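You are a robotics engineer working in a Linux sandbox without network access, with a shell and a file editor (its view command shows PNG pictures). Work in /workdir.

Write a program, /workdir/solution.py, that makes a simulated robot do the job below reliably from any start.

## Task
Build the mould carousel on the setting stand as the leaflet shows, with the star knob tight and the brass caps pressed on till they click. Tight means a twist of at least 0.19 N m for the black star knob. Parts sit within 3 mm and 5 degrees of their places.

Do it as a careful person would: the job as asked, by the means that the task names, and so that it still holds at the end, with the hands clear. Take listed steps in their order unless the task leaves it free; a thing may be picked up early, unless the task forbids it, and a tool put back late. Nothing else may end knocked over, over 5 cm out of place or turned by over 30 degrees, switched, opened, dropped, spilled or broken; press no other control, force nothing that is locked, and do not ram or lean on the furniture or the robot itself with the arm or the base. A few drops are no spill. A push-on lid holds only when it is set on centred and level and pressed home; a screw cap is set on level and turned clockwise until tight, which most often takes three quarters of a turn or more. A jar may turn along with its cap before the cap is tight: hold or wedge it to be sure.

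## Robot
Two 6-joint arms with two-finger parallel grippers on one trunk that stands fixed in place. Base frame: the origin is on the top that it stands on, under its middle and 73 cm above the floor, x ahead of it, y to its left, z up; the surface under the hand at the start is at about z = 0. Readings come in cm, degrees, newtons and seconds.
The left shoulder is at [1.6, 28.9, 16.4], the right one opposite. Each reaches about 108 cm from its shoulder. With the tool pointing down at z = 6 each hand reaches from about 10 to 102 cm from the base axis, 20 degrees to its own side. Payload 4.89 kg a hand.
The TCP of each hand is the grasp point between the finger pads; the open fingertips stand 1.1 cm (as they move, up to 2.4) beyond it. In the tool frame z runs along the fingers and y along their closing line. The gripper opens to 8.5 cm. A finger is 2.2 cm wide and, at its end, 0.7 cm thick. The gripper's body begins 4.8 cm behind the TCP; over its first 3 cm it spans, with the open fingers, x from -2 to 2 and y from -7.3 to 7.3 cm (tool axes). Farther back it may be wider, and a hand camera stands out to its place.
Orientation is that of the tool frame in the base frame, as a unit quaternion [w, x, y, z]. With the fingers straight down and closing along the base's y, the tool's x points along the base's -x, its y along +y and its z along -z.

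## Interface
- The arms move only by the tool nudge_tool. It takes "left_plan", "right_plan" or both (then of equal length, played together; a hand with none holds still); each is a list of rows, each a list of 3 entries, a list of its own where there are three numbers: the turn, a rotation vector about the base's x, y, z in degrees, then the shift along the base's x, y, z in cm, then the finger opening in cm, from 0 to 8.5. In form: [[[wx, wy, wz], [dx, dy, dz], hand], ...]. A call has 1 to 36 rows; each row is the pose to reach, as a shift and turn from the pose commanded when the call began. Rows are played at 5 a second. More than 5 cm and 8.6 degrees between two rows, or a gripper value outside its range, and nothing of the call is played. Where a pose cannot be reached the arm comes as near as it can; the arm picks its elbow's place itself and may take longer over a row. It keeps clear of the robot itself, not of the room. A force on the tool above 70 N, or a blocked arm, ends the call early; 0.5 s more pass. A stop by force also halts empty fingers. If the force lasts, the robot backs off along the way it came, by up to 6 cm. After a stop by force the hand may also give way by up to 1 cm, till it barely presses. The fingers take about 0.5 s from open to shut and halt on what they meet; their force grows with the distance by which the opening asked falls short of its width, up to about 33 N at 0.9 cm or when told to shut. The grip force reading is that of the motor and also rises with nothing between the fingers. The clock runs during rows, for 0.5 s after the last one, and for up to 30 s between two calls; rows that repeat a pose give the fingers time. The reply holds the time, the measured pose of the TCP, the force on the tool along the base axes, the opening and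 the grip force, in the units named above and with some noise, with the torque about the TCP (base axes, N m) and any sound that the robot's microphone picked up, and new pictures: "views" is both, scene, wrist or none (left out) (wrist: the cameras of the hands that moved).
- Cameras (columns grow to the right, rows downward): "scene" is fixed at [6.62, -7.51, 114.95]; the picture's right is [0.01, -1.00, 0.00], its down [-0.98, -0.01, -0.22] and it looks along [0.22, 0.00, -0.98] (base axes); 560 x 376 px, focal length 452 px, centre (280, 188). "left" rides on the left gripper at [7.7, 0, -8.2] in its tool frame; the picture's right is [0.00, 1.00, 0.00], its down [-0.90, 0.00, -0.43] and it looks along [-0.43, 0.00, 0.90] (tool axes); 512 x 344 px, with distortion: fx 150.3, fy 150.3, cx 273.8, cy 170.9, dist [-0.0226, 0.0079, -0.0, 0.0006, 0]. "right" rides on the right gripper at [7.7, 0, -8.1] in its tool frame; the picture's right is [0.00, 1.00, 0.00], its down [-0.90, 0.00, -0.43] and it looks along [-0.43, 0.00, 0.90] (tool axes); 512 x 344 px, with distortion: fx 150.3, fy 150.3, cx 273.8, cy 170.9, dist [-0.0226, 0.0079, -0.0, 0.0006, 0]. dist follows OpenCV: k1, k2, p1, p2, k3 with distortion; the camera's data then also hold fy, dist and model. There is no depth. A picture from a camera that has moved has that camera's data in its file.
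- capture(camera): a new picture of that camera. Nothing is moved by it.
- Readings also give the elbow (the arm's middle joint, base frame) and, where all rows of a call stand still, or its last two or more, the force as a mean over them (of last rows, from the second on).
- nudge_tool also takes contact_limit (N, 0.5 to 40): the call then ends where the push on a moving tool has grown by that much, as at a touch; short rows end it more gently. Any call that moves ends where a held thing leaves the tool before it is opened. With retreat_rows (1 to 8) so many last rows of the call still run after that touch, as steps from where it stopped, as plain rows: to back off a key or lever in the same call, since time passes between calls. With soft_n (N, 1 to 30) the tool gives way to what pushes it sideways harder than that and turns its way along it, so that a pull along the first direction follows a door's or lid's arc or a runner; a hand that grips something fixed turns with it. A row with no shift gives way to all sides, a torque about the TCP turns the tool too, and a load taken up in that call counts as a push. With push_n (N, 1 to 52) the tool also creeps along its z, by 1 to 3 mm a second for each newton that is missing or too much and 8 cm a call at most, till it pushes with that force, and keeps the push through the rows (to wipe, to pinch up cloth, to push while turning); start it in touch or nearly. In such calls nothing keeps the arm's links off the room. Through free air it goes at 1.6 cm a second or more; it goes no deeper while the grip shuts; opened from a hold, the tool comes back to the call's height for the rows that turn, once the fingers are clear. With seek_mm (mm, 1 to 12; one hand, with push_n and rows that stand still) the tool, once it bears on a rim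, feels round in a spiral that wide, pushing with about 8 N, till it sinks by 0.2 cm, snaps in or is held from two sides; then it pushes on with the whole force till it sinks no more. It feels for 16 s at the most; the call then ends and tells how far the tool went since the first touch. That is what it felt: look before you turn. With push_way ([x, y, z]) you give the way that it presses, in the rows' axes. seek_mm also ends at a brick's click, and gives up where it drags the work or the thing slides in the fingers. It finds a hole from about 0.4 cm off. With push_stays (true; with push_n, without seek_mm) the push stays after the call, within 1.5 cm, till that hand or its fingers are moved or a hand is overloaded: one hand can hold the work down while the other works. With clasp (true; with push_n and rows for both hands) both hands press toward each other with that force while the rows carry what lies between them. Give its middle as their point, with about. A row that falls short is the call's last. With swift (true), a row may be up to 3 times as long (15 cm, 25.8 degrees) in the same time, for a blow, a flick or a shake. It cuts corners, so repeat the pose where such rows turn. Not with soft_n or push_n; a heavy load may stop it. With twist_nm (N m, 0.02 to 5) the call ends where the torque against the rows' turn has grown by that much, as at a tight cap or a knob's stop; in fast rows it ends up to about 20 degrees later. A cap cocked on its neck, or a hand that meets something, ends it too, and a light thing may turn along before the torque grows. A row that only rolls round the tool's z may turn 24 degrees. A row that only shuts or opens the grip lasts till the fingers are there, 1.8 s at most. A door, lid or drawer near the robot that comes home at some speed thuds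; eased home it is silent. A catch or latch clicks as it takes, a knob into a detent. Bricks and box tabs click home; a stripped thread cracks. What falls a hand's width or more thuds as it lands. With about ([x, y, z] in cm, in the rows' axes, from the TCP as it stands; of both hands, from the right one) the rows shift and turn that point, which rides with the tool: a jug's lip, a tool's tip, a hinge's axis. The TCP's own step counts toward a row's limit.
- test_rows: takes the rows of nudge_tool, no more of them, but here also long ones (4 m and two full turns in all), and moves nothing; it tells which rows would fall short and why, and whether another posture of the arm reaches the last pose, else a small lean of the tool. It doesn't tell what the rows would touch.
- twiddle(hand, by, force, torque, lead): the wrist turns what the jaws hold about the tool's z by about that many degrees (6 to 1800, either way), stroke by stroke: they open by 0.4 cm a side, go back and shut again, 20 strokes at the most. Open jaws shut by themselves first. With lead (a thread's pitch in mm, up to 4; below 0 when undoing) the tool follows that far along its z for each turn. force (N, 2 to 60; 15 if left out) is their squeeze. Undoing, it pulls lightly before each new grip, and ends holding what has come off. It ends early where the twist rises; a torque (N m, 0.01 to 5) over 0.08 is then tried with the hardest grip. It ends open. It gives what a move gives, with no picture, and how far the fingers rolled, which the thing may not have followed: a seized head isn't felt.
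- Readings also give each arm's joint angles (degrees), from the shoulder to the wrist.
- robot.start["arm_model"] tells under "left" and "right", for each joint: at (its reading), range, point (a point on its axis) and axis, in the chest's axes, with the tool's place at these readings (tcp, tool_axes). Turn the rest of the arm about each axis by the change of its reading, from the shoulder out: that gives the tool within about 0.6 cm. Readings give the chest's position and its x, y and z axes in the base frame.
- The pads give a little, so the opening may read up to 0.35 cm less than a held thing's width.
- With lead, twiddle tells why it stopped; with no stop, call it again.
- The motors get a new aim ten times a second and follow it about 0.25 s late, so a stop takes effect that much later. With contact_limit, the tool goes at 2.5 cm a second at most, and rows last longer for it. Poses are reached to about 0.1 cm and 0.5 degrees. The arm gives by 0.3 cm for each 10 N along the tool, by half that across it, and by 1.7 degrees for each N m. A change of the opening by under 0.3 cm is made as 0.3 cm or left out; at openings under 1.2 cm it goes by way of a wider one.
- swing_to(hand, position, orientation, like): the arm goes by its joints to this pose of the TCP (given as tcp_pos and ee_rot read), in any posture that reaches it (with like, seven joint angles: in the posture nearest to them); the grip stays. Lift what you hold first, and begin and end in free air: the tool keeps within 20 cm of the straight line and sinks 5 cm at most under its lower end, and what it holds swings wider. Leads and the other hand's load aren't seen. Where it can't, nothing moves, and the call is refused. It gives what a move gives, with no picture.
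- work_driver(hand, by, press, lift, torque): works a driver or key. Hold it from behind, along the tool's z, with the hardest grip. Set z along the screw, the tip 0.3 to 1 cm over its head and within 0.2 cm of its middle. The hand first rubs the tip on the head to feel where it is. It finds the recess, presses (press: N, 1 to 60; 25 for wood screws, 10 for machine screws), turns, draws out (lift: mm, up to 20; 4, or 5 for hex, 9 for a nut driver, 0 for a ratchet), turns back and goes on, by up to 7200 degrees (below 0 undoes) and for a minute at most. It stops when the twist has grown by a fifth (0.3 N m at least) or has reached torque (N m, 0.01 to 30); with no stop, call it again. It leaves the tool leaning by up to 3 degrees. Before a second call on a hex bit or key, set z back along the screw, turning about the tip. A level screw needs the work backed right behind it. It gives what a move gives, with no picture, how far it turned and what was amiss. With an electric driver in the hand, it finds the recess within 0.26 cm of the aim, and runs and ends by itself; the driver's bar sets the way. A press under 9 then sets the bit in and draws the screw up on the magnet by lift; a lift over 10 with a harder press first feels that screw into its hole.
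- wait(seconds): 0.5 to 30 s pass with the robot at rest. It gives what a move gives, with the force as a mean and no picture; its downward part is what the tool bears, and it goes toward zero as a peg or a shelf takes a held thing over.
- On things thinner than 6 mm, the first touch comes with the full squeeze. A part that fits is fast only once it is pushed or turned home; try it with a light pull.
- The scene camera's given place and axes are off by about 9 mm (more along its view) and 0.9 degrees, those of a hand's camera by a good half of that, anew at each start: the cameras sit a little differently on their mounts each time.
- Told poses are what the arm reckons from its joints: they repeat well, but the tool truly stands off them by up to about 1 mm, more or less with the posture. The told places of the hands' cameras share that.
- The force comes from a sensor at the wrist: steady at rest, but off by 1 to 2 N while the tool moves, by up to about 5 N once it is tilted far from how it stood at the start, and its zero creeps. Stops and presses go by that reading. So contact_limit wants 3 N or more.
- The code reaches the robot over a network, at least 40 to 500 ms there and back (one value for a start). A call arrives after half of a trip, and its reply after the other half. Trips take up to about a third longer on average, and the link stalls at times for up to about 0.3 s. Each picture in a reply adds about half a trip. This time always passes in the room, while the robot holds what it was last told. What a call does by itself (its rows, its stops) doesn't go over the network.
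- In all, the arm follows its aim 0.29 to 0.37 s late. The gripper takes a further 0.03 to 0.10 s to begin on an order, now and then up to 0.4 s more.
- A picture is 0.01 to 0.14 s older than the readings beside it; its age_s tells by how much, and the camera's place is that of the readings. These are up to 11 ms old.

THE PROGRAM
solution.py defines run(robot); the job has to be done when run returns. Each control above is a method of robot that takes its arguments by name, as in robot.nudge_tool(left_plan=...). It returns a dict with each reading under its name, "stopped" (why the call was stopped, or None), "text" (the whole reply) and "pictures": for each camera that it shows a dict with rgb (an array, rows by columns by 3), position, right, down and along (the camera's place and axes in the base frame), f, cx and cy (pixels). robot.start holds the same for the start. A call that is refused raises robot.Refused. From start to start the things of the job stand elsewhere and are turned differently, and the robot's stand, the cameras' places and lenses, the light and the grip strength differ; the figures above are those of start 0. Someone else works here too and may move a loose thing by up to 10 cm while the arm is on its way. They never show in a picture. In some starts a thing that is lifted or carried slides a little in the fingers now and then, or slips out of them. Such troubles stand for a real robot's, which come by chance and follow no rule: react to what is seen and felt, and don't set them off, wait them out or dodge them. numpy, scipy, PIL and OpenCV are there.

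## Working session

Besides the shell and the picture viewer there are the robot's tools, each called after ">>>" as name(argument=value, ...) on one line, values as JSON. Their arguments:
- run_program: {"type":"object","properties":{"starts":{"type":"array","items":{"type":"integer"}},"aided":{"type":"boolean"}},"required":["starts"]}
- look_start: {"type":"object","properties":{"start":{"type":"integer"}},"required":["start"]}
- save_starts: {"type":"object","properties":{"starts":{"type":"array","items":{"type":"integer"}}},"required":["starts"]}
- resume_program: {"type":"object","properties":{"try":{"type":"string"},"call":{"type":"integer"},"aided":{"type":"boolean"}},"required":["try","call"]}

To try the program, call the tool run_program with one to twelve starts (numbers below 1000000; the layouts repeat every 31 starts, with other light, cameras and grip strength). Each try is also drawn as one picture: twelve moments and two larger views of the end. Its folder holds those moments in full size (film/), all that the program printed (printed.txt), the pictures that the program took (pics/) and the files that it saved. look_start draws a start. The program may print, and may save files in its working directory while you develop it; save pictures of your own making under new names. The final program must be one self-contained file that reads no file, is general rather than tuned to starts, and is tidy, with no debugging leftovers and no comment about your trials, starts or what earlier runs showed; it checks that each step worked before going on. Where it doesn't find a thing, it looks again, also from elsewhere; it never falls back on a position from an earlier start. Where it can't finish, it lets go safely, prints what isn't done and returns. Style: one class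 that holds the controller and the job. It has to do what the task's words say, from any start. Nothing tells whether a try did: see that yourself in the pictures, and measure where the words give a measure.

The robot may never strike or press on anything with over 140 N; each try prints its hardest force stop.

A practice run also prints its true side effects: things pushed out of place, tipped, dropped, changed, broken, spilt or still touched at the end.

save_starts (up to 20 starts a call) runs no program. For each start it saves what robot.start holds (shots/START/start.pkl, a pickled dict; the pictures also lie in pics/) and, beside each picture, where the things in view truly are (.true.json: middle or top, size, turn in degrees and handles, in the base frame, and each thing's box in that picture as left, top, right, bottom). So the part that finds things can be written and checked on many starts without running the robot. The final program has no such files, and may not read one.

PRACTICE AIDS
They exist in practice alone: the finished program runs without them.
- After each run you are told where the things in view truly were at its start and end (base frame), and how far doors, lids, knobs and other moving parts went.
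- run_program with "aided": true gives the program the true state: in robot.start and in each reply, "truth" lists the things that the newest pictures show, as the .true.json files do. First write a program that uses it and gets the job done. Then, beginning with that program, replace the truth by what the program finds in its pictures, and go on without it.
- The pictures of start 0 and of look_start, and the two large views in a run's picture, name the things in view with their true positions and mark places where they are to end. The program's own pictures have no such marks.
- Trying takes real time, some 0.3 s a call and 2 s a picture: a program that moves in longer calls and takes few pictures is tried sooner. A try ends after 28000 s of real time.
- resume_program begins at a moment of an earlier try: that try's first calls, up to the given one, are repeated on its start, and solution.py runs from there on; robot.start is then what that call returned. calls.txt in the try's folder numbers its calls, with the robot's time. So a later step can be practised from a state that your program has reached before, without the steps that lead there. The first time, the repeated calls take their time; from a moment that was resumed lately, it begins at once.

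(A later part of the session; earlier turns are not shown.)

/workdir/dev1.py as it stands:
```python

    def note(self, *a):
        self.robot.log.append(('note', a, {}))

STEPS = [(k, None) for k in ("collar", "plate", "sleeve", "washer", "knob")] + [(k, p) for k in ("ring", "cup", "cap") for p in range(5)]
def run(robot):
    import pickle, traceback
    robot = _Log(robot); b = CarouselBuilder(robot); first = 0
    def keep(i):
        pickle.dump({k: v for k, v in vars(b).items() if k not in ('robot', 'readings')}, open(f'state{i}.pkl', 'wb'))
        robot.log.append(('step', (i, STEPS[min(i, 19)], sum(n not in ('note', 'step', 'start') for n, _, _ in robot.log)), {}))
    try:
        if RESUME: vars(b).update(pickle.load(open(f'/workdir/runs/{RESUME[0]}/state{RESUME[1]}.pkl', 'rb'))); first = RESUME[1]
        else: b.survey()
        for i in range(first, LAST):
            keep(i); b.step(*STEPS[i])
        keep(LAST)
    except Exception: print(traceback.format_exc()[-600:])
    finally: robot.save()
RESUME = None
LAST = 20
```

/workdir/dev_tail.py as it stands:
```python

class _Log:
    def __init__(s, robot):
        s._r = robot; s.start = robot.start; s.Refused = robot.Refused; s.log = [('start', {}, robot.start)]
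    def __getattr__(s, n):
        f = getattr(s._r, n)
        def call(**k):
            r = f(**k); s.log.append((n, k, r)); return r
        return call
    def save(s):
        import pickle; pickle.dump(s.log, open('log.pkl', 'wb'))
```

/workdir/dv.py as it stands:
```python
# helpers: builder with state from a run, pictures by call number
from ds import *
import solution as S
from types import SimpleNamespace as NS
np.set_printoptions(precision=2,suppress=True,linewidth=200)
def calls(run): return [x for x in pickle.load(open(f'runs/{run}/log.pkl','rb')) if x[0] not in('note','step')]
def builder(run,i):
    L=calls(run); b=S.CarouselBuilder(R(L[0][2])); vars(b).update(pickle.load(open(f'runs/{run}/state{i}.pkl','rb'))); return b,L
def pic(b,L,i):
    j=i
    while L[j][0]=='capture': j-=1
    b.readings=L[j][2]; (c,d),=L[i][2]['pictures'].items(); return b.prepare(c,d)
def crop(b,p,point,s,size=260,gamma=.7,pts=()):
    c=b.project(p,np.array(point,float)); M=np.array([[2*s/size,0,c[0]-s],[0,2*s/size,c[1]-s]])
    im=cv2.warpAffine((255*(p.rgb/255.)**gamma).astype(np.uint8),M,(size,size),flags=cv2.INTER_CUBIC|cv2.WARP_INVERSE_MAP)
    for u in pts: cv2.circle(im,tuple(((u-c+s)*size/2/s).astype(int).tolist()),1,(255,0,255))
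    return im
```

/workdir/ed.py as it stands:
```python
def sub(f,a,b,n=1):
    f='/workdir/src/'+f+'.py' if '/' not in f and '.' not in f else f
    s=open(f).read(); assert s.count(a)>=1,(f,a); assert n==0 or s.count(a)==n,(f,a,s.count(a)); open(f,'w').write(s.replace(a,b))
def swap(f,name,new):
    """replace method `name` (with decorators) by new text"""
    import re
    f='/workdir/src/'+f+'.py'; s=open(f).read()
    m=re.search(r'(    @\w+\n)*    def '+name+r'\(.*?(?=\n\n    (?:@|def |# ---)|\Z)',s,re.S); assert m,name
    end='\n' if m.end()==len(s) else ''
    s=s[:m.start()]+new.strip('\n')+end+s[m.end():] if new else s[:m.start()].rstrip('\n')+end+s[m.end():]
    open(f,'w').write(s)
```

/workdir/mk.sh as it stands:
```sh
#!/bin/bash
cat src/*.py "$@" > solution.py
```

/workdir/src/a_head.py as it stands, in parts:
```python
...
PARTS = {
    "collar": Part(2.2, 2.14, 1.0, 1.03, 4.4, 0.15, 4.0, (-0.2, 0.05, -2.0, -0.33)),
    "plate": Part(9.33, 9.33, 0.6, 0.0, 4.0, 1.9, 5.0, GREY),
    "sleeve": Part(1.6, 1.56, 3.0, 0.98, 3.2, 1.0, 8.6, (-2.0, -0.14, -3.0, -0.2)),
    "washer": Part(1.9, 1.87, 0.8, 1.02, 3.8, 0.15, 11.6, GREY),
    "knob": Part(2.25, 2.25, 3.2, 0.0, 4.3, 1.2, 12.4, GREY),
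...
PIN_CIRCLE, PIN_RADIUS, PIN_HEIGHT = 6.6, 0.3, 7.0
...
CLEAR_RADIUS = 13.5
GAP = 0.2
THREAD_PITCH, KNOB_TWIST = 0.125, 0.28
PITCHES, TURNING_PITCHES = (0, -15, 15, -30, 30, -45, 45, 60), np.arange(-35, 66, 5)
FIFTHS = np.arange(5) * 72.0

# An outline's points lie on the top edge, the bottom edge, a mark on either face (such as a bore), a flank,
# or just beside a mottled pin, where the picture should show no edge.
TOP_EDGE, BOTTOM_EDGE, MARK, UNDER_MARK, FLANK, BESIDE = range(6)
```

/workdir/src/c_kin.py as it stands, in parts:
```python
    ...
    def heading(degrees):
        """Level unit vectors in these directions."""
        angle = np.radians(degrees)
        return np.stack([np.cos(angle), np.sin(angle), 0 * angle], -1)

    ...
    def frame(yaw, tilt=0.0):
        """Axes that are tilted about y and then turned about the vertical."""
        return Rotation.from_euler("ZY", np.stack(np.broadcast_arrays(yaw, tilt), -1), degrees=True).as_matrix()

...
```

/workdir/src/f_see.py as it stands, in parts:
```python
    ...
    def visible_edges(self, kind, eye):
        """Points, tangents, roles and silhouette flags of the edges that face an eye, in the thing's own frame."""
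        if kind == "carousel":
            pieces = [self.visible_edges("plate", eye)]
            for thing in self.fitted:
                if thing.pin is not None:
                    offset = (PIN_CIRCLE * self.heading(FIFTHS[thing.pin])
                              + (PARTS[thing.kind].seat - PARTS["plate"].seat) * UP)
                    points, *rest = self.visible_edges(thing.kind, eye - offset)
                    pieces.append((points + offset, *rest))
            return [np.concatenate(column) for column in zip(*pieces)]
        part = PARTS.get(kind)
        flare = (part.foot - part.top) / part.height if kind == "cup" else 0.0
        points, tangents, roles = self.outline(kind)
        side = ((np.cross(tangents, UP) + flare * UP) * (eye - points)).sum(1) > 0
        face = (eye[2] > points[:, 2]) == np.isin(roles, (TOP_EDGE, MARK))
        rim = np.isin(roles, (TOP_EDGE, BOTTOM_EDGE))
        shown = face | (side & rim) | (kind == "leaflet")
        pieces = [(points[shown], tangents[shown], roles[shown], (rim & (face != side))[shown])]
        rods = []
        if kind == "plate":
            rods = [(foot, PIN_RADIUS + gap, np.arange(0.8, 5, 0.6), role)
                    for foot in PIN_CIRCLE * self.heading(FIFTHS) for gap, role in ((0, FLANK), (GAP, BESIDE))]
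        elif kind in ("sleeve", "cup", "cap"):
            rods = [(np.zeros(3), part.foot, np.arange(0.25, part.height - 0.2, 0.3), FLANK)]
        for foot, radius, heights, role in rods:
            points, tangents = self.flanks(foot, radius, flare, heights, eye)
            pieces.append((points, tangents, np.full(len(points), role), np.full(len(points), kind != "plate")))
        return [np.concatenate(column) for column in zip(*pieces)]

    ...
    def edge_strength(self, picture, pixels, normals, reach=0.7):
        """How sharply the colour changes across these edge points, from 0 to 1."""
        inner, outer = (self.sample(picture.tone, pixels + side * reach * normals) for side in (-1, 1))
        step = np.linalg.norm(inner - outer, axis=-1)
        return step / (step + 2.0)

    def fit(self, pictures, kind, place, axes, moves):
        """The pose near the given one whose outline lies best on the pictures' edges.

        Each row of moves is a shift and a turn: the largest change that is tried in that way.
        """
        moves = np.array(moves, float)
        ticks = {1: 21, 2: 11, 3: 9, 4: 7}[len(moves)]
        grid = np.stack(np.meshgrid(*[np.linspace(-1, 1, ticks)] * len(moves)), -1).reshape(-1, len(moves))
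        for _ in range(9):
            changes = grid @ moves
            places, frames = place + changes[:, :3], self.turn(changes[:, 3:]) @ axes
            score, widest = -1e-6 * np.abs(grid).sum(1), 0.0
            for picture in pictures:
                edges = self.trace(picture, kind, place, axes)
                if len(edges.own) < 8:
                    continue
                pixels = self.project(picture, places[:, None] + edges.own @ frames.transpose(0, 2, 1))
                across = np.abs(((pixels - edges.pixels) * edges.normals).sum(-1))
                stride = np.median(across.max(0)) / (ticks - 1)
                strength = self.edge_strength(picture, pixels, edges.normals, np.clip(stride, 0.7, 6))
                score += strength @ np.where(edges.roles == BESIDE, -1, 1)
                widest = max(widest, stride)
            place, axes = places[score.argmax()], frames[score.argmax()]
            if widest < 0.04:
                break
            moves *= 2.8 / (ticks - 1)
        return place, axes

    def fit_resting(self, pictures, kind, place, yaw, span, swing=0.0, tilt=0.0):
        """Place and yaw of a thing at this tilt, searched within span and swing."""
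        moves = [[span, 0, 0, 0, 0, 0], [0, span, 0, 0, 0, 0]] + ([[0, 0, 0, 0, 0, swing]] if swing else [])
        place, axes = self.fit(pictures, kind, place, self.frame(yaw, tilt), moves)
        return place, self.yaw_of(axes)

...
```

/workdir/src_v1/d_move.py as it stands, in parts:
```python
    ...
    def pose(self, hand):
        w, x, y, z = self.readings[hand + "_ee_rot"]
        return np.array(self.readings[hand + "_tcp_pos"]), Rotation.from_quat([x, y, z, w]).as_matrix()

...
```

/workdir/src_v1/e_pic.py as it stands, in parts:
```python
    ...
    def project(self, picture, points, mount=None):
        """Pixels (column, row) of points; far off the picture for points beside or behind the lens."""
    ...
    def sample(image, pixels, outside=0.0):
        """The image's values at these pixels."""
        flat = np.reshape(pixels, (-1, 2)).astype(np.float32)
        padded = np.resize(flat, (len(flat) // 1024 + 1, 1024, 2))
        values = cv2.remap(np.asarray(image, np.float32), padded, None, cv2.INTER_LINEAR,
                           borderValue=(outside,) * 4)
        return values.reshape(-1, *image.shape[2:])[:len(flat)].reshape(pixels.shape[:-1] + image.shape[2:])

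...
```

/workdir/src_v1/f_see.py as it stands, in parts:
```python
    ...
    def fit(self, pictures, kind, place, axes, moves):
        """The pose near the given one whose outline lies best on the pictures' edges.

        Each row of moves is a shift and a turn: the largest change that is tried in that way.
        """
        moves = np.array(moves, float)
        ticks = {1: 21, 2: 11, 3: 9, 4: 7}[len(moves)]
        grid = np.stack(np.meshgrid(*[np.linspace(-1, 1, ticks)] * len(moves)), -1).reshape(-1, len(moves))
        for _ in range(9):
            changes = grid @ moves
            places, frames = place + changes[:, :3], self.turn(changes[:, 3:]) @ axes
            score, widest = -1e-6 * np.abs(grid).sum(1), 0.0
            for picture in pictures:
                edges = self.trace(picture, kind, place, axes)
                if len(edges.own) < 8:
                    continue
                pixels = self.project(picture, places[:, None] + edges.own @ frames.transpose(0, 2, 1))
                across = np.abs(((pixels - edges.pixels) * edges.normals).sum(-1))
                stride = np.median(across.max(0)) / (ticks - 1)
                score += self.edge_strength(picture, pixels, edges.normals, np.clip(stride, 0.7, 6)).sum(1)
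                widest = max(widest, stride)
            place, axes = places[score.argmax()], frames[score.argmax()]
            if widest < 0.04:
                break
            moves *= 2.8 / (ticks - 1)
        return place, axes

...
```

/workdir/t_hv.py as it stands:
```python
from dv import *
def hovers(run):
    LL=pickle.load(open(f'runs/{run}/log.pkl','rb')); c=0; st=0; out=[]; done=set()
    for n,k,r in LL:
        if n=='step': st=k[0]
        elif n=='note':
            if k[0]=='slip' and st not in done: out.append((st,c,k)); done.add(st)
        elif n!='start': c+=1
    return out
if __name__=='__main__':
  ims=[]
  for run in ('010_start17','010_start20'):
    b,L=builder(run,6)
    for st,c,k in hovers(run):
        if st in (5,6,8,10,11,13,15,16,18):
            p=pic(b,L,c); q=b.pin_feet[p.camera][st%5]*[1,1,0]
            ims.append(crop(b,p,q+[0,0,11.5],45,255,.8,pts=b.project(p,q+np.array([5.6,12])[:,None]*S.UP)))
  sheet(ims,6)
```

```bash
cd /workdir && cat > t_aim.py <<'EOF'
from t_hv import *
def curve(b,p,pl,yaws,K=21,c=.1,rods=1,holes=1,top=7):
    grey=cv2.cvtColor(p.rgb,cv2.COLOR_RGB2GRAY); sm=cv2.medianBlur(grey,K).astype(np.float32)
    con=np.abs(grey-sm)/(sm+10); so=con**2/(con**2+c*c)*p.clear
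    disc=np.vstack([r*b.heading(np.arange(0,360,45.)) for r in(.12,.24)])
    own=[]
    if rods: own+=[f+z*S.UP+disc for f in 6.6*b.heading(S.FIFTHS) for z in np.arange(.8,top,.4)]
    if holes: own+=[f+.6*S.UP+disc for f in 3.5*b.heading(S.FIFTHS+36)]*holes
    own=np.vstack(own)
    return b.sample(so,b.project(p,pl+own@b.frame(yaws).transpose(0,2,1))).mean(1)
S.GAP=.22
for run in ('010_start17','010_start20','010_start0','010_start13'):
    L=calls(run); E=[]
    for st,c,k in hovers(run):
        if st<5 or st>10: continue
        try: b,_=builder(run,st+1)
        except Exception: continue
        b.fitted=b.fitted[:-1]; p=pic(b,L,c); h=p.camera
        P=b.pin_feet[h]; centre=P.mean(0); yaw=np.degrees(np.arctan2(*(P[0]-centre)[1::-1]))
        nom=yaw+(b.stand.index+36-yaw+36)%72-36
        c0=b.spindle[h]*[1,1,0]+5*S.UP; row=[]
        pl,y=b.fit_resting([p],'carousel',c0,nom,.25,4.5)
        D=np.arange(-6,6,.05)
        for kw in (dict(),dict(top=4.5),dict(K=15),dict(c=.2),dict(holes=0),dict(rods=0),dict(holes=4)):
            row.append(D[curve(b,p,pl,nom+D,**kw).argmax()])
        print(run[9:],st,'%.1f'%(yaw-nom),'%.1f'%((y-nom+180)%360-180),np.round(row,1))
EOF
python t_aim.py
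```

```text
17 5 -3.0 -2.4 [-2.6 -2.5 -2.5 -2.5 -2.6 -2.3 -2.6]
17 6 -3.0 -0.0 [ 0.5 -3.8 -0.3 -0.3  0.5 -2.5 -3.6]
17 7 -3.0 2.6 [1.9 1.8 1.9 1.9 1.9 4.6 2.1]
17 8 -3.0 -0.9 [-0.8 -0.9 -0.5 -0.7 -0.7 -3.7 -0.9]
17 9 -3.0 -1.8 [-2.5 -2.5 -2.5 -2.6 -2.5 -3.2 -2.6]
17 10 -3.0 -2.7 [-2.4 -3.2 -2.1 -2.4 -2.4 -1.2 -2.3]
20 5 -2.2 -1.8 [-2.1 -0.4 -0.5 -1.1 -2.1 -1.5 -2. ]
20 6 -2.2 -1.2 [-0.5 -0.6 -1.5 -0.7 -0.5 -1.7 -0.5]
20 7 -2.2 2.5 [-0.8 -0.8  0.2 -0.8 -0.8  0.6 -0.8]
20 8 -2.2 -0.5 [ 0.4 -6.   0.3  1.1  0.4 -6.   0.4]
20 9 -2.2 -2.0 [-1.8 -1.3 -1.8 -1.8 -1.8 -5.8 -1.9]
20 10 -2.2 -0.8 [-1.7 -2.  -2.1 -1.6 -1.6 -2.9 -1.7]
0 5 -0.5 -0.3 [-0.1 -0.3 -0.7 -0.2 -0.1 -1.  -0.1]
0 6 -0.5 0.3 [ 2.8  2.8  2.6  2.7  2.8 -0.   2.8]
0 7 -0.5 -0.5 [ 0.3  0.1 -0.   0.3  0.3 -6.   0.3]
0 8 -0.5 0.7 [ 1.6  1.7  1.6  1.6  1.7 -1.6  1.3]
0 9 -0.5 0.1 [ 1.   1.   1.   0.9  1.  -1.2  0.9]
0 10 -0.8 -0.0 [ 0.1  0.5  0.3  0.3  0.3 -1.1 -0. ]
13 5 -1.9 -1.7 [-1.6 -1.4 -1.4 -1.6 -1.6 -0.8 -1.6]
13 6 -1.9 -1.0 [-0.4 -0.5 -0.4 -0.4 -0.4  0.6 -0.4]
13 7 -2.0 0.4 [2.3 2.  2.  2.1 2.3 0.3 2.1]
13 8 -1.9 -1.2 [-0.4 -0.5 -0.5 -0.4 -0.5  3.3  0.3]
```

```bash
cd /workdir && python - <<'EOF'
from ed import *
sub('a_head','''# An outline's points lie on the top edge, the bottom edge, a mark on either face (such as a bore), a flank,
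# or just beside a mottled pin, where the picture should show no edge.
TOP_EDGE, BOTTOM_EDGE, MARK, UNDER_MARK, FLANK, BESIDE = range(6)''','''# An outline's points lie on the top edge, the bottom edge, a mark on either face (such as a bore), or a flank.
TOP_EDGE, BOTTOM_EDGE, MARK, UNDER_MARK, FLANK = range(5)''')
sub('a_head',"\nGAP = 0.2","\nRODS = np.arange(0.8, 5, 0.6)")
sub('f_see','''                strength = self.edge_strength(picture, pixels, edges.normals, np.clip(stride, 0.7, 6))
                score += strength @ np.where(edges.roles == BESIDE, -1, 1)''','''                score += self.edge_strength(picture, pixels, edges.normals, np.clip(stride, 0.7, 6)).sum(1)''')
sub('f_see','''            rods = [(foot, PIN_RADIUS + gap, np.arange(0.8, 5, 0.6), role)
                    for foot in PIN_CIRCLE * self.heading(FIFTHS) for gap, role in ((0, FLANK), (GAP, BESIDE))]''','''            rods = [(foot, PIN_RADIUS, RODS) for foot in PIN_CIRCLE * self.heading(FIFTHS)]''')
sub('f_see',"part.height - 0.2, 0.3), FLANK)]","part.height - 0.2, 0.3))]")
sub('f_see',"for foot, radius, heights, role in rods:","for foot, radius, heights in rods:")
sub('f_see',"np.full(len(points), role)","np.full(len(points), FLANK)")
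EOF
./mk.sh dev1.py dev_tail.py && cat > t_aim.py <<'EOF'
from t_hv import *
for run in ('010_start17','010_start20','010_start0','010_start13'):
    L=calls(run); E=[]
    for st,c,k in hovers(run):
        if st<5 or st>9: continue
        try: b,_=builder(run,st+1)
        except Exception: continue
        b.fitted=b.fitted[:-1]; p=pic(b,L,c); h=p.camera
        P=b.pin_feet[h]; centre=P.mean(0); yaw=np.degrees(np.arctan2(*(P[0]-centre)[1::-1]))
        nom=yaw+(b.stand.index+36-yaw+36)%72-36
        tcp,ax=b.pose(h); kind=k[1]; foot=tcp+ax@k[3]+ax[:,1]*k[4]
        def f(c0,y0,sp,sw):
            pl,y=b.fit_resting([p],'carousel',c0,y0,sp,sw); return (y-nom+180)%360-180
        c0=b.spindle[h]*[1,1,0]+5*S.UP; row=[]
        m=(~p.clear).astype(np.uint8)
        part=S.PARTS[kind]; pts=np.vstack([foot+(part.foot+.15)*b.heading(np.arange(0,360,20.))+z*S.UP for z in(0,part.height)])
        cv2.fillConvexPoly(m,cv2.convexHull(b.project(p,pts).astype(np.int32)),1); p.clear=m==0
        for S.RODS in (np.arange(.8,5,.6),np.arange(.8,6.9,.5),np.arange(.8,6.9,.2),np.arange(.8,1,.6)): row+=[f(c0,nom+d,.25,4.5) for d in (-1.3,0,1.4)]
        print(run[9:],st,'%.1f'%(yaw-nom),*np.round(row,1).reshape(-1,3))
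EOF
python t_aim.py
```

```text
17 5 -3.0 [-2.7 -2.6 -2.7] [-2.8 -2.8 -2.8] [-2.8 -2.8 -2.7] [-3.2 -3.2 -3.1]
17 6 -3.0 [-0.3 -0.2 -0.2] [-0.5 -0.5 -0.5] [0.8 0.7 0.8] [-2.3 -2.4 -0.1]
17 7 -3.0 [-0.9 -1.  -1. ] [-1. -1. -1.] [1.2 1.2 1.2] [-1.2 -1.1 -1.1]
17 8 -3.0 [-1.3 -1.3 -1.2] [-1.3 -1.2 -1.2] [-1.4 -1.4 -1.3] [0.2 0.2 0.2]
17 9 -3.0 [-2.  -2.3 -2. ] [-1.8 -1.7 -1.7] [-2.1 -2.  -2.1] [-2.  -1.9 -2.3]
20 5 -2.2 [-1.  -1.  -2.2] [-1.4 -1.9 -0.8] [-1.3 -1.3 -1.3] [-1.1 -1.1 -1.1]
20 6 -2.2 [-0.8 -0.7 -1.6] [-0.7 -1.6 -0.2] [-1.6 -0.7 -0.7] [-0.4 -0.4 -0.4]
20 7 -2.2 [1.3 1.3 1.3] [1.6 1.6 1.4] [1.9 1.5 1.9] [0.4 0.4 0.4]
20 8 -2.2 [ 0.7  0.7 -0.2] [0.6 0.7 0.7] [0.8 0.8 0.8] [-0.3 -0.3 -0.3]
20 9 -2.2 [-1.9 -1.9 -1.9] [-2. -2. -2.] [-2.2 -2.2 -2.2] [-1.8 -1.8 -1.8]
0 5 -0.5 [-0.4 -0.4 -0.4] [-0.4 -0.4 -0.3] [-0.4 -0.3 -0.3] [-0.2 -0.  -0.1]
0 6 -0.5 [-1.  -0.9 -1. ] [-1.3 -2.7 -1.3] [-1.1 -1.2 -1. ] [-0.6 -0.6 -0.7]
0 7 -0.5 [-0.7 -0.6 -0.6] [-0.7 -0.7 -0.7] [-1. -1. -1.] [-0.5 -0.6 -0.6]
0 8 -0.5 [0.2 0.2 0.2] [0.1 0.1 0.1] [0.2 0.1 0.1] [0.4 0.4 0.3]
0 9 -0.5 [0.4 0.3 0.4] [0.2 0.2 0.2] [0.2 0.2 0.2] [0.3 0.3 0.3]
13 5 -1.9 [-1.6 -1.7 -1.6] [-2.3 -2.3 -2.4] [-2.4 -2.4 -2.4] [-1.4 -1.4 -1.4]
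13 6 -1.9 [-0.9 -1.  -0.9] [-0.9 -0.8 -0.8] [-0.7 -0.7 -0.8] [-1. -1. -1.]
13 7 -2.0 [-0.2 -0.2 -0.3] [-2.3  0.3  0.4] [-2.7 -2.7  0.4] [-0.5 -0.7 -0.7]
13 8 -1.9 [-1.2 -1.3 -1.2] [-1.2 -1.2 -1.2] [-1.2 -1.2 -1.2] [-2.  -2.1 -2.1]
```

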